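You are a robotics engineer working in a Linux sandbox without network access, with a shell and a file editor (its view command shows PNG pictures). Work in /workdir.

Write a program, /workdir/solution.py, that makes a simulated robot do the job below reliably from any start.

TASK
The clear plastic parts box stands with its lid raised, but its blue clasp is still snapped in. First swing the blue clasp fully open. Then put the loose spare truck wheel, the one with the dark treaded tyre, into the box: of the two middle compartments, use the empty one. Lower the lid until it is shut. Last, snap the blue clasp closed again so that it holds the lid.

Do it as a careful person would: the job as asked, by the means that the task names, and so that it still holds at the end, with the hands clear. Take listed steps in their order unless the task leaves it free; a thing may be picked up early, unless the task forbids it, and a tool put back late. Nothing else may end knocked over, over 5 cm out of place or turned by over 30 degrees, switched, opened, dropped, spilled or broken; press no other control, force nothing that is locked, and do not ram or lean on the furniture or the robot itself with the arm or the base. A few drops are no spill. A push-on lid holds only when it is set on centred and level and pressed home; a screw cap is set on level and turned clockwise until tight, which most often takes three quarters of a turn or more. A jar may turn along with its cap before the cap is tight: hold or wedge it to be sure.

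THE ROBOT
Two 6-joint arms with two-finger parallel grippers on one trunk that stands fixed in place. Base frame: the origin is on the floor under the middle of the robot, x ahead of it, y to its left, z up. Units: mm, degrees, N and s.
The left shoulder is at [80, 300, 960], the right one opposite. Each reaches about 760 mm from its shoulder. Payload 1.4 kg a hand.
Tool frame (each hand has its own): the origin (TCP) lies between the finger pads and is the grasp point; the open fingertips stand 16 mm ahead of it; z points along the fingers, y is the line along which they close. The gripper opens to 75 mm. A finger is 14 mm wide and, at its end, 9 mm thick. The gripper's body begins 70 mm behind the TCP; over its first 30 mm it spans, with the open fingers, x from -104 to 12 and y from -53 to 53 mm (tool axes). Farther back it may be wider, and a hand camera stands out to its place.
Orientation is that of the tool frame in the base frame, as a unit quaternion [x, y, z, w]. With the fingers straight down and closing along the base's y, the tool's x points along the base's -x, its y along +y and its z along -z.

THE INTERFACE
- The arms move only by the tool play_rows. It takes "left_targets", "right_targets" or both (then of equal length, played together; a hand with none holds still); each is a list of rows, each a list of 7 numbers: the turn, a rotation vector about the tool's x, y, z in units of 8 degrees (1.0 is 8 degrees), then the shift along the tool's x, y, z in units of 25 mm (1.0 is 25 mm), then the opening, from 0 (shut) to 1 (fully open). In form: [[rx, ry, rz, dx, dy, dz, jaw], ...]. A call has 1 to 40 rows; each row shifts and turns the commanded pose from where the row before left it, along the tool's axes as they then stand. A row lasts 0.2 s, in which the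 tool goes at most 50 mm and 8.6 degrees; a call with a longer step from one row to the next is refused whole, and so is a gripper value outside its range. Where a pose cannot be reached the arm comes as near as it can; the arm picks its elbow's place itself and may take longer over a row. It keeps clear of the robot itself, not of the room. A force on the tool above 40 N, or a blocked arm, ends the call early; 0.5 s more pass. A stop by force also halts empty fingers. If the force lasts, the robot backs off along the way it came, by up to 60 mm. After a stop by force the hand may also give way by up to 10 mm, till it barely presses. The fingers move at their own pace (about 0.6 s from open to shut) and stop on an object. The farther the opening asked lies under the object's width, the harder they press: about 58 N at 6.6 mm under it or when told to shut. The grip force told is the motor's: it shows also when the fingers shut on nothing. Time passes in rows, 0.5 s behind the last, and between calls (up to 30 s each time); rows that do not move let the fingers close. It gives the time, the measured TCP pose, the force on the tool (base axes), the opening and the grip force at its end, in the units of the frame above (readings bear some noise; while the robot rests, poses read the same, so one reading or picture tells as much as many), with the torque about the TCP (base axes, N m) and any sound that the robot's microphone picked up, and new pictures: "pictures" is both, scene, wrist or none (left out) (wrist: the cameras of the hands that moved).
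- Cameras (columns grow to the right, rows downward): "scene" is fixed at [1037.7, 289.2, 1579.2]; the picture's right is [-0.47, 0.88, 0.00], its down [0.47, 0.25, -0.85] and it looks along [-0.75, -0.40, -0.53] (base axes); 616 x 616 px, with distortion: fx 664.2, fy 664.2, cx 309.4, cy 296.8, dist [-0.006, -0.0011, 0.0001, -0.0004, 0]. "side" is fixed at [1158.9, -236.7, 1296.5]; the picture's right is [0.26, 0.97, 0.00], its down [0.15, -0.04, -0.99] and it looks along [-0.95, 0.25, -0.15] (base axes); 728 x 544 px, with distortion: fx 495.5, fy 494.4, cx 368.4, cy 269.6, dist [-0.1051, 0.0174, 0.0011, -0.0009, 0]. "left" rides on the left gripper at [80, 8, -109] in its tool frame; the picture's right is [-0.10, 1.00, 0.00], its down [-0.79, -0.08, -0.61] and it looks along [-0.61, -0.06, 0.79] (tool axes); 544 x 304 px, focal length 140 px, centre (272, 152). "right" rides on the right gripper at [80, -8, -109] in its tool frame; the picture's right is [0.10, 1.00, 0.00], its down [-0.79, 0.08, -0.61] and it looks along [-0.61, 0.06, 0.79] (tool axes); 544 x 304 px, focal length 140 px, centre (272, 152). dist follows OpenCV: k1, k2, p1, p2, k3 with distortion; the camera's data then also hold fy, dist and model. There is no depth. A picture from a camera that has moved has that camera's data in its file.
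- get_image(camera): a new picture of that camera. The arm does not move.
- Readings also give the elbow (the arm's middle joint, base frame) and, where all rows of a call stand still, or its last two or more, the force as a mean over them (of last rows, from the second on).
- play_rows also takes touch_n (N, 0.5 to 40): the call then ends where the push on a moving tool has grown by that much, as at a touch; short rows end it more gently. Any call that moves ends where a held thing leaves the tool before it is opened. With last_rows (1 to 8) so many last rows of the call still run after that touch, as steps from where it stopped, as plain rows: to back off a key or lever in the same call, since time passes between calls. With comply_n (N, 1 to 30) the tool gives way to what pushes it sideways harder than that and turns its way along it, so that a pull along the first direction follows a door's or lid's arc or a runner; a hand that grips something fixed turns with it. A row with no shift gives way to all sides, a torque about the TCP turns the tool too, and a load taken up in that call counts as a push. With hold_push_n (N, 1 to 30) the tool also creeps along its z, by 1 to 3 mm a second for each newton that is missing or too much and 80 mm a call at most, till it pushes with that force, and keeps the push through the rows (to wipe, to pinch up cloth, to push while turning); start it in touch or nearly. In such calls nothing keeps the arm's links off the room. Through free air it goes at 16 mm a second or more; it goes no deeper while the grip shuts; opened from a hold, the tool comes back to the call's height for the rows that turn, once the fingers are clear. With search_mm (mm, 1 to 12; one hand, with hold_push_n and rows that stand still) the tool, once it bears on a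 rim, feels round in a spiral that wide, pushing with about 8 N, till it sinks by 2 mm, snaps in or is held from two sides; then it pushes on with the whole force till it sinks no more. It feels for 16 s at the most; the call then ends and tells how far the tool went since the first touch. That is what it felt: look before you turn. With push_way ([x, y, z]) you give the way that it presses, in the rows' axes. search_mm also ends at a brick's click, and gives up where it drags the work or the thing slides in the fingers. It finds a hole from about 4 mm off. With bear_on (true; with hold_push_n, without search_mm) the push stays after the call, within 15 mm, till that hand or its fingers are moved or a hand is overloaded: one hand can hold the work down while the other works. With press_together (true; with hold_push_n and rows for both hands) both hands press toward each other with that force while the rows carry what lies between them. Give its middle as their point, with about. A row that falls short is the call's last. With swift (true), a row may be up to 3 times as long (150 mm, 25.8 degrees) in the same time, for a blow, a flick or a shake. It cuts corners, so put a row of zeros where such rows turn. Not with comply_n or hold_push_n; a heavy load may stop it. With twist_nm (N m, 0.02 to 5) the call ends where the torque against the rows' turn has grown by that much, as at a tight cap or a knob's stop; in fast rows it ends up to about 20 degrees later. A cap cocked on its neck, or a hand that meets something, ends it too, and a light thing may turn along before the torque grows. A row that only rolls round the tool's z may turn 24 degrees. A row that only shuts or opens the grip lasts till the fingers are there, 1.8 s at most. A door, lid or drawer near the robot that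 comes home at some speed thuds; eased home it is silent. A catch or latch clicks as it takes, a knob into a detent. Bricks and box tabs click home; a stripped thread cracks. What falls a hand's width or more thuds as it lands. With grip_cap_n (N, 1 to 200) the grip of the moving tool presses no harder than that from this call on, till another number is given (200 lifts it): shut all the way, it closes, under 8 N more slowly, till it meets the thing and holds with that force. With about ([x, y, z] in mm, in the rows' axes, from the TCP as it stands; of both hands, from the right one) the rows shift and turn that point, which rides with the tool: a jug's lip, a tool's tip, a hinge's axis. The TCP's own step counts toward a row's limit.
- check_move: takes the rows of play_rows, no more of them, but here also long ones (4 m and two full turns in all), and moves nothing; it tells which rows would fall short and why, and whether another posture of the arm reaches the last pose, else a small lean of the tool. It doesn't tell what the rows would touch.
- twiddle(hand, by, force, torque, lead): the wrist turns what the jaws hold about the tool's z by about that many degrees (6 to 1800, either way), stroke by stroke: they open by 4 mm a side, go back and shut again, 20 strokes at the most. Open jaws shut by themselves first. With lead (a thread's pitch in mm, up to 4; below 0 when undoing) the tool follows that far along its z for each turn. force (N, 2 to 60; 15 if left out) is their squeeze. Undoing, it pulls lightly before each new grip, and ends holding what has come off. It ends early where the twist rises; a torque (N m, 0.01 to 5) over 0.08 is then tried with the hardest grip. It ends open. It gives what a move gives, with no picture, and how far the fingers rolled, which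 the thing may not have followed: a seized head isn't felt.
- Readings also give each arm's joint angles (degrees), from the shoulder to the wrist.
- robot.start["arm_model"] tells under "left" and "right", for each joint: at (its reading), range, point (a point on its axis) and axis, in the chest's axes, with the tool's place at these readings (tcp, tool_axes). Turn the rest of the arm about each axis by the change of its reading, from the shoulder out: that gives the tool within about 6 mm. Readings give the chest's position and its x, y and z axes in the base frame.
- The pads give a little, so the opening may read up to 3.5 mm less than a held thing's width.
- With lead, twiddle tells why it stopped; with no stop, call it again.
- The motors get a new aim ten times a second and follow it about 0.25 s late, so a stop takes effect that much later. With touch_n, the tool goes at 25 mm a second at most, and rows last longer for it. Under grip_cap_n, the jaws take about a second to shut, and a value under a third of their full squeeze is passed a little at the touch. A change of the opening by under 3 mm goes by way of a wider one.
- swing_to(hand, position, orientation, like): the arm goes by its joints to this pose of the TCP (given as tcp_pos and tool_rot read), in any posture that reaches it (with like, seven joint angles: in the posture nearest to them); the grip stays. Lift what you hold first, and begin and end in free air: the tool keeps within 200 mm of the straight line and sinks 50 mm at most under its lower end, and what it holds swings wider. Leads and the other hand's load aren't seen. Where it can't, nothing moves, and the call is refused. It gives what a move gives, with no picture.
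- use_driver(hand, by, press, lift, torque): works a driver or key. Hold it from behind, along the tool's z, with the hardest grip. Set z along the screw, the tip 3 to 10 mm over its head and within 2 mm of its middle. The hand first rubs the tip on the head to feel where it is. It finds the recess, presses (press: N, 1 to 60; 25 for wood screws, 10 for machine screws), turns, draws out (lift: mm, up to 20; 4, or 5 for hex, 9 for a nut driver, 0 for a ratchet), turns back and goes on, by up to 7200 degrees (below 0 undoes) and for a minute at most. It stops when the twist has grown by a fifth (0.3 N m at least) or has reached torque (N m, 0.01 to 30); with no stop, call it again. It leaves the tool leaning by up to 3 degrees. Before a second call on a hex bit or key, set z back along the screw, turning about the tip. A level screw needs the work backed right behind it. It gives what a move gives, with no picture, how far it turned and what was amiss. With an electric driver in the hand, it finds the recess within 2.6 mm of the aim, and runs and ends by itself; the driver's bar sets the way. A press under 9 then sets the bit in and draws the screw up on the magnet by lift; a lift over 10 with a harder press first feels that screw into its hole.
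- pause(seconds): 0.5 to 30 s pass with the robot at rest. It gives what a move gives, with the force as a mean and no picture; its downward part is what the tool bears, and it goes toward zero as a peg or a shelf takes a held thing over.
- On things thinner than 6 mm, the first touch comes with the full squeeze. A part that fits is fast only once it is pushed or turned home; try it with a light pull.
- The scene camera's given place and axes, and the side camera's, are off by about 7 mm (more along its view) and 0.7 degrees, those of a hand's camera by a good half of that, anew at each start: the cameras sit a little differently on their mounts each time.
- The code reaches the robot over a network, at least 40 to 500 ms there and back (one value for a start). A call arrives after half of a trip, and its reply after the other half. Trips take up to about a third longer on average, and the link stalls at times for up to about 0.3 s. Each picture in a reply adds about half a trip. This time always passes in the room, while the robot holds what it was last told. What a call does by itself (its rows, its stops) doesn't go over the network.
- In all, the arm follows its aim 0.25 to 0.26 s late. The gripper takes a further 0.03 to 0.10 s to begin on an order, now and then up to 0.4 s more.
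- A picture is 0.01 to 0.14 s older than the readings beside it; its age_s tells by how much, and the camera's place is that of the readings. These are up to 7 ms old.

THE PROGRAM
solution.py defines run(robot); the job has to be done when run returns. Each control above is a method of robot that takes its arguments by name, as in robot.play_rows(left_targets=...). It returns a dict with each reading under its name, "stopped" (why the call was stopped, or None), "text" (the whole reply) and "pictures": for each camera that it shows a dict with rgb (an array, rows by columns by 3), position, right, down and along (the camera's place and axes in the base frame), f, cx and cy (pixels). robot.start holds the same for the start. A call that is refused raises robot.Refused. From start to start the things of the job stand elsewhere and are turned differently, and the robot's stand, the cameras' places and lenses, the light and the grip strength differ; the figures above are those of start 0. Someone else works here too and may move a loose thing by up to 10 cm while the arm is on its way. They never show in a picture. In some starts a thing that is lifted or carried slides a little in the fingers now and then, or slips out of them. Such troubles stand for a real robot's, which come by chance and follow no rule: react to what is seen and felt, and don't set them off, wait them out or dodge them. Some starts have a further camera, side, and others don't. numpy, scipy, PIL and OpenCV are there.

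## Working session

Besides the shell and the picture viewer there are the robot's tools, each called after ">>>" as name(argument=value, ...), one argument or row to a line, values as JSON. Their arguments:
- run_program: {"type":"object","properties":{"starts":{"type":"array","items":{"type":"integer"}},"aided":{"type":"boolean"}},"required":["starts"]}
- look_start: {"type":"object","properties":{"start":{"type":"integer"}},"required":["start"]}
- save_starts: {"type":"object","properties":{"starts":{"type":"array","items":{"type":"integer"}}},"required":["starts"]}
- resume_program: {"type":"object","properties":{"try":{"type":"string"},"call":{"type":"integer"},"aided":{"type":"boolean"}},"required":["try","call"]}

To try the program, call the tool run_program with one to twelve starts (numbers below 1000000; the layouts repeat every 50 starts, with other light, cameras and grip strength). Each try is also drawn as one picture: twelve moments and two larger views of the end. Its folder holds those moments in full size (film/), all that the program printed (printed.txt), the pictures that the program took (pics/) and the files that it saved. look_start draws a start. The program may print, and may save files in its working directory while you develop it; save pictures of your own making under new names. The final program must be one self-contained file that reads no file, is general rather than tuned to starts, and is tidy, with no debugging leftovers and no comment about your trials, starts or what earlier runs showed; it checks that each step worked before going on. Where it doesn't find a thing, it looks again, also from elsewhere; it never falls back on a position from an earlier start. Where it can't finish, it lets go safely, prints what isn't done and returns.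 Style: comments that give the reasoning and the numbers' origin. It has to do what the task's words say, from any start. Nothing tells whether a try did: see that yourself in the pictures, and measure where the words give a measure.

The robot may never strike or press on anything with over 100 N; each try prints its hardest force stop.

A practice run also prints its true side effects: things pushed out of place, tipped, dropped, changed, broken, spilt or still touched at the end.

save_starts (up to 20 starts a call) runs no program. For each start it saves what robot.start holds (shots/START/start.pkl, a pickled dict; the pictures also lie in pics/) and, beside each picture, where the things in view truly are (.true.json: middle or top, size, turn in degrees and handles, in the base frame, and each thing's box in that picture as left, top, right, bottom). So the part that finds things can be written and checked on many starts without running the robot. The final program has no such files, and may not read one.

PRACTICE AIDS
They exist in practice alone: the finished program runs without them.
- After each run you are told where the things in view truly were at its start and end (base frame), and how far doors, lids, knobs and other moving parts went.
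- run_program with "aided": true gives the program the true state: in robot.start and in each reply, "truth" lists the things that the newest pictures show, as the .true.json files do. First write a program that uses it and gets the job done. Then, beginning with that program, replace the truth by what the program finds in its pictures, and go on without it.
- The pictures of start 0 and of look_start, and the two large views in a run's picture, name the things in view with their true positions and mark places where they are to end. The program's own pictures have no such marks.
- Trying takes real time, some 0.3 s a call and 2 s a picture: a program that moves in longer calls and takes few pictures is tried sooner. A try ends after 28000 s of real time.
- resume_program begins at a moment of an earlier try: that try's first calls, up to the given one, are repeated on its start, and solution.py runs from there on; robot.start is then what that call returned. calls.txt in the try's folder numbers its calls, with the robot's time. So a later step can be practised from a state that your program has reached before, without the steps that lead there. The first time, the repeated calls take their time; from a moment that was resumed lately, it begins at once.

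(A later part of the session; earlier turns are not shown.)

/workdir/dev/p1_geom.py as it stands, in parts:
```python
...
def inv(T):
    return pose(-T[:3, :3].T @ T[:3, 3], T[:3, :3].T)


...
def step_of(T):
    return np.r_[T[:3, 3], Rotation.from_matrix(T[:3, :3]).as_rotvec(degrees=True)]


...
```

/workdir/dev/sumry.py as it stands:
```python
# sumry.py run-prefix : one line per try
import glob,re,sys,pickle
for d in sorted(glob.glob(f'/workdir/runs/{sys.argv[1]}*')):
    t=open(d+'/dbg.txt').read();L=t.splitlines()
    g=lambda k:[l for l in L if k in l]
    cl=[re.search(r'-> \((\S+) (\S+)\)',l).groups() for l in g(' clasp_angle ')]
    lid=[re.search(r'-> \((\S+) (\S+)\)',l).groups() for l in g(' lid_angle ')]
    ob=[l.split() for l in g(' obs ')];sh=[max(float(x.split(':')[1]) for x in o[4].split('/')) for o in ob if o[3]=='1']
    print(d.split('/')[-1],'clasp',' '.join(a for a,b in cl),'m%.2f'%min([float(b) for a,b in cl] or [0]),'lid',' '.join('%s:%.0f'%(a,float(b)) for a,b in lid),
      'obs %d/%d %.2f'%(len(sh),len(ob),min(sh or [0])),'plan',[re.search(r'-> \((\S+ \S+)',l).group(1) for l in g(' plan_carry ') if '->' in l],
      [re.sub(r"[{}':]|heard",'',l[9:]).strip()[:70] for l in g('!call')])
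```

>>> run_program(
  starts=[170,172,174,127,128,129,130,131,133,134],
)

```text
start 170: the program ran to its end; ended at 317 s after 145 calls; force stops 0; side effects: none; picture: runs/016_start170/film.png
truly, at the start (base frame, mm): parts box clasp middle [407.0, -71.0, 891.0], turned to 0.0 degrees (shut 0.0, open 70.0); spare truck wheel middle [482.0, 104.0, 874.0], turned 75.0 degrees; middle right compartment top [492.0, -198.0, 863.0], turned -148.0 degrees; parts box lid middle [600.0, -286.0, 1042.0], turned to 85.0 degrees (shut 0.0, open 105.0); washer middle [439.0, -152.0, 865.0], turned -147.0 degrees; washer middle [441.0, -117.0, 865.0], turned -147.0 degrees; washer middle [444.0, -83.0, 865.0], turned -147.0 degrees; clear parts box middle [530.0, -174.0, 878.0], turned -148.0 degrees; nut middle [508.0, -96.0, 868.0], turned -97.0 degrees; ball bearing middle [562.0, -166.0, 867.0], turned -147.0 degrees; nut middle [518.0, -70.0, 868.0], turned -122.0 degrees; blue spare wheel hub middle [616.0, -256.0, 873.0], turned -127.0 degrees; ball bearing middle [576.0, -133.0, 867.0], turned -147.0 degrees; grey spare wheel hub middle [621.0, -206.0, 873.0], turned -147.0 degrees; nut middle [529.0, -45.0, 868.0], turned -147.0 degrees; failed grey print with shifted layers middle [706.0, 531.0, 867.0], turned 164.0 degrees
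truly, at the end (base frame, mm): parts box clasp middle [412.0, -76.0, 891.0], turned to 0.0 degrees (shut 0.0, open 70.0); spare truck wheel middle [502.0, -205.0, 878.0], turned 30.0 degrees; middle right compartment top [496.0, -203.0, 863.0], turned -148.0 degrees; parts box lid middle [533.0, -178.0, 898.0], turned to -0.0 degrees (shut 0.0, open 105.0); washer middle [443.0, -156.0, 865.0], turned -147.0 degrees; washer middle [445.0, -122.0, 865.0], turned -147.0 degrees; clear parts box middle [534.0, -179.0, 878.0], turned -148.0 degrees; blue spare wheel hub middle [620.0, -261.0, 873.0], turned -127.0 degrees; washer middle [448.0, -87.0, 865.0], turned -147.0 degrees; ball bearing middle [566.0, -171.0, 867.0], turned -147.0 degrees; nut middle [512.0, -100.0, 868.0], turned -97.0 degrees; grey spare wheel hub middle [625.0, -211.0, 873.0], turned -147.0 degrees
truly, parts that move: parts box clasp turns from 0 (shut) to 70 (open) degrees: 0 at the start, 0 to 70 on the way, 0 at the end; parts box lid turns from 0 (shut) to 105 (open) degrees: 85 at the start, -0 to 85 on the way, -0 at the end
Done.

start 172: the program ran to its end; ended at 307 s after 152 calls; force stops 0; side effects: none; picture: runs/016_start172/film.png
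truly, at the start (base frame, mm): parts box clasp middle [457.0, 47.0, 891.0], turned to 0.0 degrees (shut 0.0, open 70.0); spare truck wheel middle [538.0, 197.0, 874.0], turned -79.0 degrees; middle right compartment top [542.0, -80.0, 863.0], turned -148.0 degrees; parts box lid middle [650.0, -168.0, 1042.0], turned to 85.0 degrees (shut 0.0, open 105.0); washer middle [489.0, -34.0, 865.0], turned -147.0 degrees; washer middle [494.0, 35.0, 865.0], turned -147.0 degrees; nut middle [579.0, 73.0, 868.0], turned -147.0 degrees; clear parts box middle [580.0, -56.0, 878.0], turned -148.0 degrees; nut middle [568.0, 48.0, 868.0], turned -122.0 degrees; blue spare wheel hub middle [666.0, -138.0, 873.0], turned -127.0 degrees; washer middle [491.0, 1.0, 865.0], turned -147.0 degrees; nut middle [558.0, 22.0, 868.0], turned -97.0 degrees; ball bearing middle [612.0, -48.0, 867.0], turned -147.0 degrees; grey spare wheel hub middle [671.0, -88.0, 873.0], turned -147.0 degrees; ball bearing middle [626.0, -15.0, 867.0], turned -147.0 degrees; sponge middle [795.0, -300.0, 876.0]
truly, at the end (base frame, mm): parts box clasp middle [445.0, 56.0, 891.0], turned to 0.0 degrees (shut 0.0, open 70.0); spare truck wheel middle [535.0, -76.0, 878.0], turned -106.0 degrees; middle right compartment top [530.0, -72.0, 863.0], turned -148.0 degrees; parts box lid middle [567.0, -46.0, 898.0], turned to -0.0 degrees (shut 0.0, open 105.0)
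truly, parts that move: parts box clasp turns from 0 (shut) to 70 (open) degrees: 0 at the start, 0 to 70 on the way, 0 at the end; parts box lid turns from 0 (shut) to 105 (open) degrees: 85 at the start, -0 to 85 on the way, -0 at the end
Done.

start 174: the program ran to its end; ended at 300 s after 145 calls; force stops 0; side effects: none; picture: runs/016_start174/film.png
truly, at the start (base frame, mm): parts box clasp middle [357.0, -60.0, 891.0], turned to 0.0 degrees (shut 0.0, open 70.0); spare truck wheel middle [413.0, 87.0, 874.0], turned -118.0 degrees; middle right compartment top [442.0, -187.0, 863.0], turned -148.0 degrees; parts box lid middle [550.0, -275.0, 1042.0], turned to 85.0 degrees (shut 0.0, open 105.0); washer middle [389.0, -141.0, 865.0], turned -147.0 degrees; washer middle [391.0, -106.0, 865.0], turned -147.0 degrees; clear parts box middle [480.0, -163.0, 878.0], turned -148.0 degrees; washer middle [394.0, -72.0, 865.0], turned -147.0 degrees; ball bearing middle [512.0, -155.0, 867.0], turned -147.0 degrees; nut middle [458.0, -85.0, 868.0], turned -97.0 degrees; blue spare wheel hub middle [566.0, -245.0, 873.0], turned -127.0 degrees; ball bearing middle [526.0, -122.0, 867.0], turned -147.0 degrees; grey spare wheel hub middle [571.0, -195.0, 873.0], turned -147.0 degrees; nut middle [468.0, -59.0, 868.0], turned -122.0 degrees; nut middle [479.0, -34.0, 868.0], turned -147.0 degrees; white USB test lamp middle [697.0, 68.0, 864.0], turned 105.0 degrees
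truly, at the end (base frame, mm): parts box clasp middle [358.0, -62.0, 891.0], turned to 0.0 degrees (shut 0.0, open 70.0); spare truck wheel middle [449.0, -191.0, 878.0], turned -166.0 degrees; middle right compartment top [444.0, -189.0, 863.0], turned -148.0 degrees; parts box lid middle [481.0, -163.0, 898.0], turned to -0.0 degrees (shut 0.0, open 105.0); washer middle [391.0, -143.0, 865.0], turned -146.0 degrees; clear parts box middle [482.0, -165.0, 878.0], turned -148.0 degrees; washer middle [393.0, -108.0, 865.0], turned -146.0 degrees; blue spare wheel hub middle [569.0, -246.0, 873.0], turned -126.0 degrees; ball bearing middle [513.0, -157.0, 867.0], turned -146.0 degrees; washer middle [395.0, -74.0, 865.0], turned -146.0 degrees; grey spare wheel hub middle [573.0, -196.0, 873.0], turned -146.0 degrees; nut middle [460.0, -86.0, 868.0], turned -96.0 degrees; ball bearing middle [528.0, -124.0, 867.0], turned -146.0 degrees
truly, parts that move: parts box clasp turns from 0 (shut) to 70 (open) degrees: 0 at the start, 0 to 70 on the way, 0 at the end; parts box lid turns from 0 (shut) to 105 (open) degrees: 85 at the start, -0 to 85 on the way, -0 at the end
Done.

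start 127: the program ran to its end; ended at 366 s after 173 calls; force stops 0; side effects: none; picture: runs/016_start127/film.png
truly, at the start (base frame, mm): parts box clasp middle [407.0, -32.0, 891.0], turned to 0.0 degrees (shut 0.0, open 70.0); spare truck wheel middle [651.0, 172.0, 874.0], turned -147.0 degrees; middle right compartment top [492.0, -159.0, 863.0], turned -148.0 degrees; parts box lid middle [600.0, -247.0, 1042.0], turned to 85.0 degrees (shut 0.0, open 105.0); washer middle [439.0, -113.0, 865.0], turned -147.0 degrees; washer middle [441.0, -78.0, 865.0], turned -147.0 degrees; clear parts box middle [530.0, -135.0, 878.0], turned -148.0 degrees; washer middle [444.0, -44.0, 865.0], turned -147.0 degrees; ball bearing middle [562.0, -127.0, 867.0], turned -147.0 degrees; nut middle [508.0, -57.0, 868.0], turned -97.0 degrees; failed grey print with shifted layers middle [706.0, 381.0, 867.0], turned 164.0 degrees; blue spare wheel hub middle [616.0, -217.0, 873.0], turned -127.0 degrees; nut middle [529.0, -6.0, 868.0], turned -147.0 degrees; ball bearing middle [576.0, -94.0, 867.0], turned -147.0 degrees; grey spare wheel hub middle [621.0, -167.0, 873.0], turned -147.0 degrees; nut middle [518.0, -31.0, 868.0], turned -122.0 degrees
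truly, at the end (base frame, mm): parts box clasp middle [408.0, -38.0, 891.0], turned to 0.0 degrees (shut 0.0, open 70.0); spare truck wheel middle [500.0, -167.0, 878.0], turned 174.0 degrees; middle right compartment top [495.0, -164.0, 863.0], turned -147.0 degrees; parts box lid middle [531.0, -138.0, 898.0], turned to -0.0 degrees (shut 0.0, open 105.0); washer middle [441.0, -119.0, 865.0], turned -146.0 degrees; washer middle [443.0, -83.0, 865.0], turned -146.0 degrees; clear parts box middle [533.0, -140.0, 878.0], turned -147.0 degrees; blue spare wheel hub middle [620.0, -220.0, 873.0], turned -126.0 degrees; failed grey print with shifted layers middle [706.0, 381.0, 867.0], turned 164.0 degrees
truly, parts that move: parts box clasp turns from 0 (shut) to 70 (open) degrees: 0 at the start, 0 to 70 on the way, 0 at the end; parts box lid turns from 0 (shut) to 105 (open) degrees: 85 at the start, -0 to 85 on the way, -0 at the end; right catch of the spare battery slides from 0 (shut) to 3 (open) mm: -0 at the start, -0 to -0 on the way, -0 at the end
Done.

start 128: the program ran to its end; ended at 312 s after 142 calls; force stops 0; side effects: none; picture: runs/016_start128/film.png
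truly, at the start (base frame, mm): parts box clasp middle [357.0, -44.0, 891.0], turned to 0.0 degrees (shut 0.0, open 70.0); spare truck wheel middle [423.0, 209.0, 874.0], turned 77.0 degrees; middle right compartment top [442.0, -171.0, 863.0], turned -148.0 degrees; parts box lid middle [550.0, -259.0, 1042.0], turned to 85.0 degrees (shut 0.0, open 105.0); washer middle [389.0, -125.0, 865.0], turned -147.0 degrees; washer middle [391.0, -90.0, 865.0], turned -147.0 degrees; clear parts box middle [480.0, -147.0, 878.0], turned -148.0 degrees; washer middle [394.0, -56.0, 865.0], turned -147.0 degrees; ball bearing middle [512.0, -139.0, 867.0], turned -147.0 degrees; blue spare wheel hub middle [566.0, -229.0, 873.0], turned -127.0 degrees; nut middle [458.0, -69.0, 868.0], turned -97.0 degrees; grey spare wheel hub middle [571.0, -179.0, 873.0], turned -147.0 degrees; ball bearing middle [526.0, -106.0, 867.0], turned -147.0 degrees; nut middle [468.0, -43.0, 868.0], turned -122.0 degrees; nut middle [479.0, -18.0, 868.0], turned -147.0 degrees; white USB test lamp middle [697.0, 84.0, 864.0], turned 105.0 degrees
truly, at the end (base frame, mm): parts box clasp middle [359.0, -46.0, 891.0], turned to 0.1 degrees (shut 0.0, open 70.0); spare truck wheel middle [450.0, -179.0, 878.0], turned 56.0 degrees; middle right compartment top [444.0, -173.0, 863.0], turned -148.0 degrees; parts box lid middle [481.0, -147.0, 898.0], turned to -0.0 degrees (shut 0.0, open 105.0); washer middle [392.0, -126.0, 865.0], turned -147.0 degrees; clear parts box middle [483.0, -149.0, 878.0], turned -148.0 degrees; blue spare wheel hub middle [569.0, -231.0, 873.0], turned -127.0 degrees; washer middle [394.0, -92.0, 865.0], turned -147.0 degrees; ball bearing middle [514.0,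 -141.0, 867.0], turned -147.0 degrees; grey spare wheel hub middle [573.0, -181.0, 873.0], turned -147.0 degrees; washer middle [396.0, -58.0, 865.0], turned -146.0 degrees; nut middle [461.0, -71.0, 868.0], turned -97.0 degrees; ball bearing middle [529.0, -108.0, 867.0], turned -147.0 degrees
truly, parts that move: parts box clasp turns from 0 (shut) to 70 (open) degrees: 0 at the start, 0 to 70 on the way, 0.1 at the end; parts box lid turns from 0 (shut) to 105 (open) degrees: 85 at the start, -0 to 85 on the way, -0 at the end
Done.

start 129: the program ran to its end; ended at 279 s after 148 calls; force stops 0; side effects: none; picture: runs/016_start129/film.png
truly, at the start (base frame, mm): parts box clasp middle [407.0, 191.0, 891.0], turned to 0.0 degrees (shut 0.0, open 70.0); spare truck wheel middle [533.0, 359.0, 874.0], turned -76.0 degrees; middle right compartment top [492.0, 64.0, 863.0], turned -148.0 degrees; parts box lid middle [600.0, -24.0, 1042.0], turned to 85.0 degrees (shut 0.0, open 105.0); washer middle [444.0, 179.0, 865.0], turned -147.0 degrees; nut middle [529.0, 217.0, 868.0], turned -147.0 degrees; nut middle [518.0, 192.0, 868.0], turned -122.0 degrees; washer middle [441.0, 145.0, 865.0], turned -147.0 degrees; nut middle [508.0, 166.0, 868.0], turned -97.0 degrees; washer middle [439.0, 110.0, 865.0], turned -147.0 degrees; ball bearing middle [576.0, 129.0, 867.0], turned -147.0 degrees; clear parts box middle [530.0, 88.0, 878.0], turned -148.0 degrees; ball bearing middle [562.0, 96.0, 867.0], turned -147.0 degrees; grey spare wheel hub middle [621.0, 56.0, 873.0], turned -147.0 degrees; white USB test lamp middle [747.0, 319.0, 864.0], turned 105.0 degrees; sponge middle [745.0, -250.0, 876.0]
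truly, at the end (base frame, mm): parts box clasp middle [410.0, 193.0, 891.0], turned to 0.0 degrees (shut 0.0, open 70.0); spare truck wheel middle [504.0, 68.0, 878.0], turned -84.0 degrees; middle right compartment top [494.0, 65.0, 863.0], turned -149.0 degrees; parts box lid middle [531.0, 90.0, 898.0], turned to -0.0 degrees (shut 0.0, open 105.0); washer middle [447.0, 181.0, 865.0], turned -147.0 degrees; washer middle [444.0, 146.0, 865.0], turned -147.0 degrees; nut middle [532.0, 218.0, 868.0], turned -147.0 degrees; nut middle [522.0, 192.0, 868.0], turned -122.0 degrees; nut middle [511.0, 167.0, 868.0], turned -97.0 degrees; washer middle [442.0, 112.0, 865.0], turned -147.0 degrees
truly, parts that move: parts box clasp turns from 0 (shut) to 70 (open) degrees: 0 at the start, 0 to 70 on the way, 0 at the end; parts box lid turns from 0 (shut) to 105 (open) degrees: 85 at the start, -0 to 85 on the way, -0 at the end
Done.

start 130: the program ran to its end; ended at 295 s after 141 calls; force stops 0; side effects: none; picture: runs/016_start130/film.png
truly, at the start (base frame, mm): parts box clasp middle [407.0, 6.0, 891.0], turned to 0.0 degrees (shut 0.0, open 70.0); spare truck wheel middle [559.0, 168.0, 874.0], turned -41.0 degrees; middle right compartment top [492.0, -121.0, 863.0], turned -148.0 degrees; parts box lid middle [600.0, -209.0, 1042.0], turned to 85.0 degrees (shut 0.0, open 105.0); washer middle [439.0, -75.0, 865.0], turned -147.0 degrees; clear parts box middle [530.0, -97.0, 878.0], turned -148.0 degrees; blue spare wheel hub middle [616.0, -179.0, 873.0], turned -127.0 degrees; washer middle [441.0, -40.0, 865.0], turned -147.0 degrees; ball bearing middle [562.0, -89.0, 867.0], turned -147.0 degrees; grey spare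 wheel hub middle [621.0, -129.0, 873.0], turned -147.0 degrees; washer middle [444.0, -6.0, 865.0], turned -147.0 degrees; nut middle [529.0, 32.0, 868.0], turned -147.0 degrees; ball bearing middle [576.0, -56.0, 867.0], turned -147.0 degrees; nut middle [508.0, -19.0, 868.0], turned -97.0 degrees; nut middle [518.0, 7.0, 868.0], turned -122.0 degrees; sponge middle [745.0, -300.0, 876.0]
truly, at the end (base frame, mm): parts box clasp middle [408.0, 6.0, 891.0], turned to 0.0 degrees (shut 0.0, open 70.0); spare truck wheel middle [496.0, -121.0, 878.0], turned -56.0 degrees; middle right compartment top [493.0, -121.0, 863.0], turned -148.0 degrees; parts box lid middle [530.0, -96.0, 898.0], turned to -0.0 degrees (shut 0.0, open 105.0); washer middle [440.0, -75.0, 865.0], turned -146.0 degrees; clear parts box middle [531.0, -97.0, 878.0], turned -148.0 degrees; blue spare wheel hub middle [617.0, -179.0, 873.0], turned -126.0 degrees; washer middle [442.0, -41.0, 865.0], turned -146.0 degrees
truly, parts that move: parts box clasp turns from 0 (shut) to 70 (open) degrees: 0 at the start, 0 to 70 on the way, 0 at the end; parts box lid turns from 0 (shut) to 105 (open) degrees: 85 at the start, -0 to 85 on the way, -0 at the end
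Done.

start 131: the program ran to its end; ended at 312 s after 147 calls; force stops 0; side effects: none; picture: runs/016_start131/film.png
truly, at the start (base frame, mm): parts box clasp middle [407.0, 131.0, 891.0], turned to 0.0 degrees (shut 0.0, open 70.0); spare truck wheel middle [533.0, 401.0, 874.0], turned 83.0 degrees; middle right compartment top [492.0, 4.0, 863.0], turned -148.0 degrees; parts box lid middle [600.0, -84.0, 1042.0], turned to 85.0 degrees (shut 0.0, open 105.0); washer middle [444.0, 119.0, 865.0], turned -147.0 degrees; nut middle [529.0, 157.0, 868.0], turned -147.0 degrees; nut middle [518.0, 132.0, 868.0], turned -122.0 degrees; washer middle [441.0, 85.0, 865.0], turned -147.0 degrees; nut middle [508.0, 106.0, 868.0], turned -97.0 degrees; washer middle [439.0, 50.0, 865.0], turned -147.0 degrees; ball bearing middle [576.0, 69.0, 867.0], turned -147.0 degrees; clear parts box middle [530.0, 28.0, 878.0], turned -148.0 degrees; ball bearing middle [562.0, 36.0, 867.0], turned -147.0 degrees; blue spare wheel hub middle [616.0, -54.0, 873.0], turned -127.0 degrees; sponge middle [745.0, -300.0, 876.0]; white USB test lamp middle [747.0, 259.0, 864.0], turned 105.0 degrees
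truly, at the end (base frame, mm): parts box clasp middle [407.0, 126.0, 891.0], turned to 0.0 degrees (shut 0.0, open 70.0); spare truck wheel middle [500.0, 1.0, 878.0], turned 66.0 degrees; middle right compartment top [494.0, 0.0, 863.0], turned -147.0 degrees; parts box lid middle [530.0, 25.0, 898.0], turned to -0.0 degrees (shut 0.0, open 105.0); washer middle [445.0, 115.0, 865.0], turned -146.0 degrees; nut middle [529.0, 153.0, 868.0], turned -146.0 degrees; nut middle [519.0, 128.0, 868.0], turned -121.0 degrees; washer middle [443.0, 80.0, 865.0], turned -146.0 degrees; nut middle [509.0, 103.0, 868.0], turned -96.0 degrees; washer middle [441.0, 46.0, 865.0], turned -146.0 degrees
truly, parts that move: parts box clasp turns from 0 (shut) to 70 (open) degrees: 0 at the start, 0 to 70 on the way, 0 at the end; parts box lid turns from 0 (shut) to 105 (open) degrees: 85 at the start, -0 to 85 on the way, -0 at the end
Done.

start 133: the program ran to its end; ended at 361 s after 141 calls; force stops 0; side effects: none; picture: runs/016_start133/film.png
truly, at the start (base frame, mm): parts box clasp middle [457.0, 56.0, 891.0], turned to 0.0 degrees (shut 0.0, open 70.0); spare truck wheel middle [602.0, 282.0, 874.0], turned 161.0 degrees; middle right compartment top [542.0, -71.0, 863.0], turned -148.0 degrees; parts box lid middle [650.0, -159.0, 1042.0], turned to 85.0 degrees (shut 0.0, open 105.0); washer middle [494.0, 44.0, 865.0], turned -147.0 degrees; nut middle [579.0, 82.0, 868.0], turned -147.0 degrees; washer middle [489.0, -25.0, 865.0], turned -147.0 degrees; nut middle [568.0, 57.0, 868.0], turned -122.0 degrees; washer middle [491.0, 10.0, 865.0], turned -147.0 degrees; clear parts box middle [580.0, -47.0, 878.0], turned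 -148.0 degrees; nut middle [558.0, 31.0, 868.0], turned -97.0 degrees; blue spare wheel hub middle [666.0, -129.0, 873.0], turned -127.0 degrees; ball bearing middle [612.0, -39.0, 867.0], turned -147.0 degrees; grey spare wheel hub middle [671.0, -79.0, 873.0], turned -147.0 degrees; ball bearing middle [626.0, -6.0, 867.0], turned -147.0 degrees; sponge middle [795.0, -250.0, 876.0]
truly, at the end (base frame, mm): parts box clasp middle [459.0, 54.0, 891.0], turned to 0.0 degrees (shut 0.0, open 70.0); spare truck wheel middle [550.0, -74.0, 878.0], turned 138.0 degrees; middle right compartment top [544.0, -72.0, 863.0], turned -148.0 degrees; parts box lid middle [581.0, -47.0, 898.0], turned to -0.0 degrees (shut 0.0, open 105.0)
truly, parts that move: parts box clasp turns from 0 (shut) to 70 (open) degrees: 0 at the start, 0 to 70 on the way, 0 at the end; parts box lid turns from 0 (shut) to 105 (open) degrees: 85 at the start, -0 to 85 on the way, -0 at the end
Done.

start 134: the program ran to its end; ended at 299 s after 147 calls; force stops 0; side effects: none; picture: runs/016_start134/film.png
truly, at the start (base frame, mm): parts box clasp middle [460.0, 53.0, 891.0], turned to 0.0 degrees (shut 0.0, open 70.0); spare truck wheel middle [528.0, 257.0, 874.0], turned -135.0 degrees; middle right compartment top [545.0, -74.0, 863.0], turned -148.0 degrees; parts box lid middle [653.0, -162.0, 1042.0], turned to 85.0 degrees (shut 0.0, open 105.0); washer middle [497.0, 41.0, 865.0], turned -147.0 degrees; nut middle [582.0, 79.0, 868.0], turned -147.0 degrees; washer middle [492.0, -28.0, 865.0], turned -147.0 degrees; nut middle [571.0, 54.0, 868.0], turned -122.0 degrees; washer middle [494.0, 7.0, 865.0], turned -147.0 degrees; clear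 parts box middle [583.0, -50.0, 878.0], turned -148.0 degrees; nut middle [561.0, 28.0, 868.0], turned -97.0 degrees; blue spare wheel hub middle [669.0, -132.0, 873.0], turned -127.0 degrees; ball bearing middle [615.0, -42.0, 867.0], turned -147.0 degrees; sponge middle [745.0, -350.0, 876.0]; grey spare wheel hub middle [674.0, -82.0, 873.0], turned -147.0 degrees; ball bearing middle [629.0, -9.0, 867.0], turned -147.0 degrees
truly, at the end (base frame, mm): parts box clasp middle [462.0, 53.0, 891.0], turned to 0.0 degrees (shut 0.0, open 70.0); spare truck wheel middle [553.0, -77.0, 878.0], turned -151.0 degrees; middle right compartment top [546.0, -74.0, 863.0], turned -148.0 degrees; parts box lid middle [583.0, -49.0, 898.0], turned to -0.0 degrees (shut 0.0, open 105.0)
truly, parts that move: parts box clasp turns from 0 (shut) to 70 (open) degrees: 0 at the start, 0 to 70 on the way, 0 at the end; parts box lid turns from 0 (shut) to 105 (open) degrees: 85 at the start, -0 to 85 on the way, -0 at the end
Done.
```

```bash
cd /workdir; python3 dev/sumry.py 016 2>&1 | cut -c1-250; cat > tmp/boxmv.py <<'E'
import glob,pickle,sys,numpy as np
exec(open('/workdir/dev/p1_geom.py').read())
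for d in sorted(glob.glob(f'/workdir/runs/{sys.argv[1]}*')):
    try: L=pickle.load(open(d+'/log.pkl','rb'))
    except Exception: continue
    B=[(r['n'],r['belief'][0]) for r in L if 'belief' in r]
    out=[]
    for (n0,a),(n1,b) in zip(B[1:],B[2:]):
        s=step_of(inv(a)@b)
        if np.hypot(*s[:2])>5: out.append('%d:(%.0f,%.0f,%.1f)'%(n1,s[0],s[1],s[5]))
    print(d.split('/')[-1],'side' in L[0]['pictures'],' '.join(out))
E
python3 tmp/boxmv.py 016; python3 tmp/boxmv.py 015;  grep -v '^  File\|^    \|Traceback' runs/016_start172/dbg.txt | sed -n '/stow_wheel/,$p' | cut -c1-150
```

```text
016_start127 clasp 0 36 66 68 64 36 0 m0.85 lid 85:277 85:282 85:111 25.5:23 17.5:22 17:29 17.5:20 obs 26/26 0.58 plan ['L 45', 'L 45', 'L 40', 'R 35', 'R 40'] ['128  thud', '167  click']
016_start128 clasp 0 38 70 68 66 44 0 m0.92 lid 85:295 85:323 85.5:107 25.5:30 18:48 17.5:49 18:55 obs 20/20 0.53 plan ['L 45', 'L 45', 'L 45'] ['95  thud', '136  click']
016_start129 clasp 0 34 68 68 68 36 0 m0.93 lid 85:331 85:341 85.5:81 28.5:37 17:26 16.5:20 16.5:21 obs 19/19 0.58 plan ['L 20', 'L 20'] ['98  thud', '140  click']
016_start130 clasp 0 36 68 66 66 42 0 m0.91 lid 85.5:313 85.5:317 85.5:76 27:28 17.5:39 17:40 17.5:30 obs 19/19 0.57 plan ['L 45', 'L 45'] ['94  thud', '134  click']
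016_start131 clasp 0 34 66 68 64 44 0 m0.90 lid 85.5:282 85.5:276 85:113 27.5:35 18:22 16.5:22 17.5:17 obs 18/19 0.51 plan ['L 30', 'L 30'] ['100  thud', '139  click']
016_start133 clasp 0 36 66 66 66 40 0 m0.90 lid 85:262 85:288 86:125 28:35 17.5:37 16.5:22 17:22 obs 20/20 0.51 plan ['L 45', 'L 45', 'L 45'] ['97  thud', '135  click']
016_start134 clasp 0 38 68 68 68 38 0 m0.87 lid 85:325 85:331 85.5:121 25.5:28 17:18 16.5:14 17:23 obs 19/19 0.48 plan ['L 45', 'L 45'] ['97  thud', '139  click']
016_start170 clasp 0 34 68 68 66 38 0 m0.93 lid 85:373 85:378 84.5:103 27:20 17:28 16.5:20 17.5:26 obs 18/21 0.54 plan ['R 40', 'R 45', 'R 40'] ['103  thud', '139  click']
016_start172 clasp 0 34 68 68 66 46 0 m0.92 lid 85:379 85:402 84:93 27.5:32 17.5:24 19.5:21 17:22 obs 21/21 0.62 plan ['L 45', 'L 45', 'L 45'] ['102  thud', '144  click']
016_start174 clasp 0 34 68 66 66 40 0 m0.93 lid 85.5:346 85.5:371 85.5:55 26.5:34 17.5:28 18:24 18:26 obs 21/21 0.54 plan ['R 30', 'R 30', 'R 30'] ['100  thud', '137  click']
016_start127 True 79:(3,-8,0.6)
016_start128 True 
016_start129 True 
016_start130 True 
016_start131 True 
016_start133 True 76:(-2,10,-0.9)
016_start134 True 
016_start170 True 54:(-1,-8,0.2)
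016_start172 True 76:(9,3,0.3)
016_start174 True 51:(-3,-7,0.1)
015_start108 True 
015_start110 True 75:(-2,6,-0.2)
015_start111 True 
015_start113 True 
015_start116 True 
015_start118 True 
015_start119 True 
015_start123 True 21:(-5,0,-0.2)
015_start126 True 52:(3,-6,0.4)
76 stow_wheel () -> None 
79 obs r 1 547:0.62/547:0.62/547:0.62 n2.0 d [-9.8 -6.6  8.3] at [-10. 188. 178.] 
79 lid_angle (((. .) (. .) (. .) (. .))) -> (85 402) 
81 lid_angle (((. .)) 75 95) -> (84 92.9) 
86 grip (R 28) -> None w 28.3
88 obs r 1 624:0.85/624:0.85 n0.9 d [-1.3 -0.3 -1.7] at [ 44.  78. 212.] 
90 obs r 1 697:0.87/697:0.87 n0.6 d [-1.5  0.3 -0.4] at [101.  79. 105.] 
95 obs r 1 743:0.85/743:0.85 n0.5 d [-0.9  0.2 -0.4] at [110.  81.  68.] 
   !call 102 {'heard': 'thud'}
107 obs r 1 786:0.67/786:0.67/786:0.67 n0.5 d [ 0.8 -0.7 -2.3] at [ 72. 126. 110.] 
107 lid_angle (((. .))) -> (27.5 32) 
107 lower_lid () -> None 
111 obs l 1 526:0.70/527:0.70/527:0.70 n1.2 d [-5.  -2.   1.1] at [182.  50. 103.] 
111 clasp_angle (. . 70) -> (66 0.917) 
111 lid_angle (((. .))) -> (17.5 23.6) 
113 obs l 1 553:0.63/552:0.63 n1.4 d [1.1 2.7 1.6] at [186.  52. 122.] 
117 grip (L 0 8 6) -> None w 21.8
119 grip (L 42) -> None w 41.8
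121 swing_clasp (66 -28 48 17) -> 38 
123 obs l 1 510:0.68/510:0.68/510:0.68 n0.9 d [-0.7  1.9 -1. ] at [182.  53.  95.] 
123 clasp_angle (. . 38) -> (46 0.93) 
123 lid_angle (((. .))) -> (19.5 21.4) 
125 obs l 1 565:0.65/565:0.65 n0.7 d [1.  0.6 0.2] at [185.  51. 121.] 
   !call 144 {'heard': 'click'}
148 push_clasp (46) -> True 
150 obs l 1 498:0.67/498:0.67/498:0.67 n1.1 d [ 0.4 -2.8 -0.6] at [186.  48. 102.] 
150 clasp_angle (. . 0) -> (0 0.925) 
150 lid_angle (((. .))) -> (17 22.5) 
150 snap_clasp () -> None 
151 grip (L 75) -> None w 74.8
```

```bash
cd /workdir && grep -v '^  File\|^    \|Traceback' runs/016_start172/dbg.txt | sed -n '/open_clasp/,/stow_wheel/p' | cut -c1-150; python3 - <<'E'
import pickle
exec(open('/workdir/dev/p1_geom.py').read())
np.set_printoptions(precision=1,suppress=True,linewidth=200)
L=pickle.load(open('runs/016_start172/log.pkl','rb'))
for r in L[60:78]:
    a=r.get('args',{});rows=a.get('left_targets')
    print(r['n'],r['call'],rows and len(rows),r.get('left_tcp_pos'),r.get('left_contact_force'),r.get('left_gripper_width'))
E
ls shots/*/pics/*side.png | wc -l
```

```text
44 open_clasp () -> None 
44 lid_angle (((. .) (. .) (. .))) -> (85 379) 
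47 search_wheel (. . .) -> ([234.5 -83.5  13.5] 0.995) 
47 search_wheel (. . .) -> ([232.4 -95.8  13.5] 0.716) 
47 find_wheel () -> [234.5 -83.5  13.5] 
47 plan_carry ([234.5 -83.5  13.5]) -> (L 45 -134 -159 [-7.5 41.9 39. ]) 
49 obs l 1 569:0.74/568:0.74/568:0.74 n1.2 d [3.1 0.4 2.6] at [190.  32. 112.] 
49 plan_carry ([234.5 -83.5  13.5]) -> (L 45 -135 -144 [-7.5 41.9 36. ]) 
51 obs l 1 913:0.82/913:0.82 n1.7 d [-1.9 -0.1  1.3] at [236. -77.  96.] 
51 search_wheel (. . .) -> ([ 234.5 -100.5   13.5] 0.932) 
51 fit_wheel d [ 1.1  1.5  1.7  0.8 -0.1] 1.00
51 wheel_near (L . [234.5 -83.5  13.5]) -> [235.6 -99.   15.2] 
51 plan_carry ([235.6 -99.   15.2]) -> (L 45 -134 -160 [-7.5 41.9 39. ]) 
53 obs l 1 893:0.78/893:0.78 n0.5 d [ 0.  -0.1 -0.5] at [241. -90.  88.] 
53 search_wheel (. . .) -> ([ 234.6 -100.    13.5] 0.959) 
53 fit_wheel d [ 0.8  0.8  1.3  0.7 -0.1] 1.00
53 wheel_near (L . [235.6 -99.   15.2]) -> [235.4 -99.3  14.8] 
55 obs l 1 771:0.69/770:0.69 n0.8 d [ 1.1 -0.3  0.6] at [239. -93.  67.] 
55 search_wheel (. . .) -> ([ 234.4 -101.3   13.5] 0.879) 
55 fit_wheel d [1.4 1.5 1.4 0.8 0. ] 1.00
55 wheel_near (L . [235.4 -99.3  14.8]) -> [235.8 -99.7  14.9] 
60 grip (L 0 35 6) -> None w 59.5
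63 obs l 1 845:0.80/845:0.80/855:0.80 n1.5 d [-0.3 -0.3 -5.7] at [-2. 43. 85.] 
63 fit_wheel d [-0.5  0.2 -0.2 -5.3 -0.6] 0.46
73 grip (L 67) -> None w 66.2
75 carry (L [235.8 -99.7  14.9] -134 45 -160 [-7.5 41.9 39. ]) -> None 
76 obs l 1 784:0.67/787:0.68 n3.3 d [-9.9 -3.5 -1.1] at [-11.  42.  82.] 
76 search_wheel (. . .) -> ([-5.5 42.9 17. ] 0.662) 
76 fit_wheel d [-0.6  0.   1.1  0.  -1.2] 0.71
76 wheel_near (L . [-7.5 41.9 39. ]) -> [-6.1 42.9 18.1] 
76 stow_wheel () -> None 
60 play_rows 6 [533.9, 201.6, 871.3] [0.6, -0.8, 2.4] 59.5
61 play_rows 7 [530.9, 201.1, 920.9] [-0.8, -0.5, -3.8] 59.5
62 play_rows 16 [547.7, -74.7, 936.6] [-3.6, 3.7, -0.1] 59.5
63 get_image None None None None
64 play_rows 1 [545.0, -75.2, 931.7] [4.8, -4.9, 1.5] 59.5
65 play_rows 1 [546.3, -75.0, 930.5] [4.7, -3.9, 1.0] 59.5
66 play_rows 1 [545.9, -74.5, 925.2] [-1.6, 1.8, -0.4] 59.5
67 play_rows 1 [546.0, -74.8, 925.3] [-0.8, 2.0, -1.4] 59.5
68 play_rows 1 [546.0, -75.6, 927.2] [-4.5, 3.6, -2.7] 59.5
69 play_rows 5 [548.0, -76.7, 913.4] [3.9, -4.0, 2.5] 59.5
70 play_rows 2 [547.2, -76.5, 905.7] [1.4, -1.0, 1.1] 59.5
71 play_rows 1 [545.3, -74.7, 896.1] [5.1, -4.3, 1.6] 59.5
72 play_rows 1 [544.9, -74.5, 895.9] [0.8, -0.3, -1.0] 59.5
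73 play_rows 4 [545.1, -74.2, 895.8] [-5.0, 3.2, -1.6] 66.2
74 play_rows 5 [544.2, -74.9, 919.9] [5.9, -4.5, 0.6] 66.7
75 play_rows 2 [546.1, -75.5, 936.3] [-2.7, 0.8, -1.6] 75.1
76 get_image None None None None
77 play_rows 30 [270.9, 429.4, 1024.9] [3.4, 1.0, 1.6] 75.1
50
```

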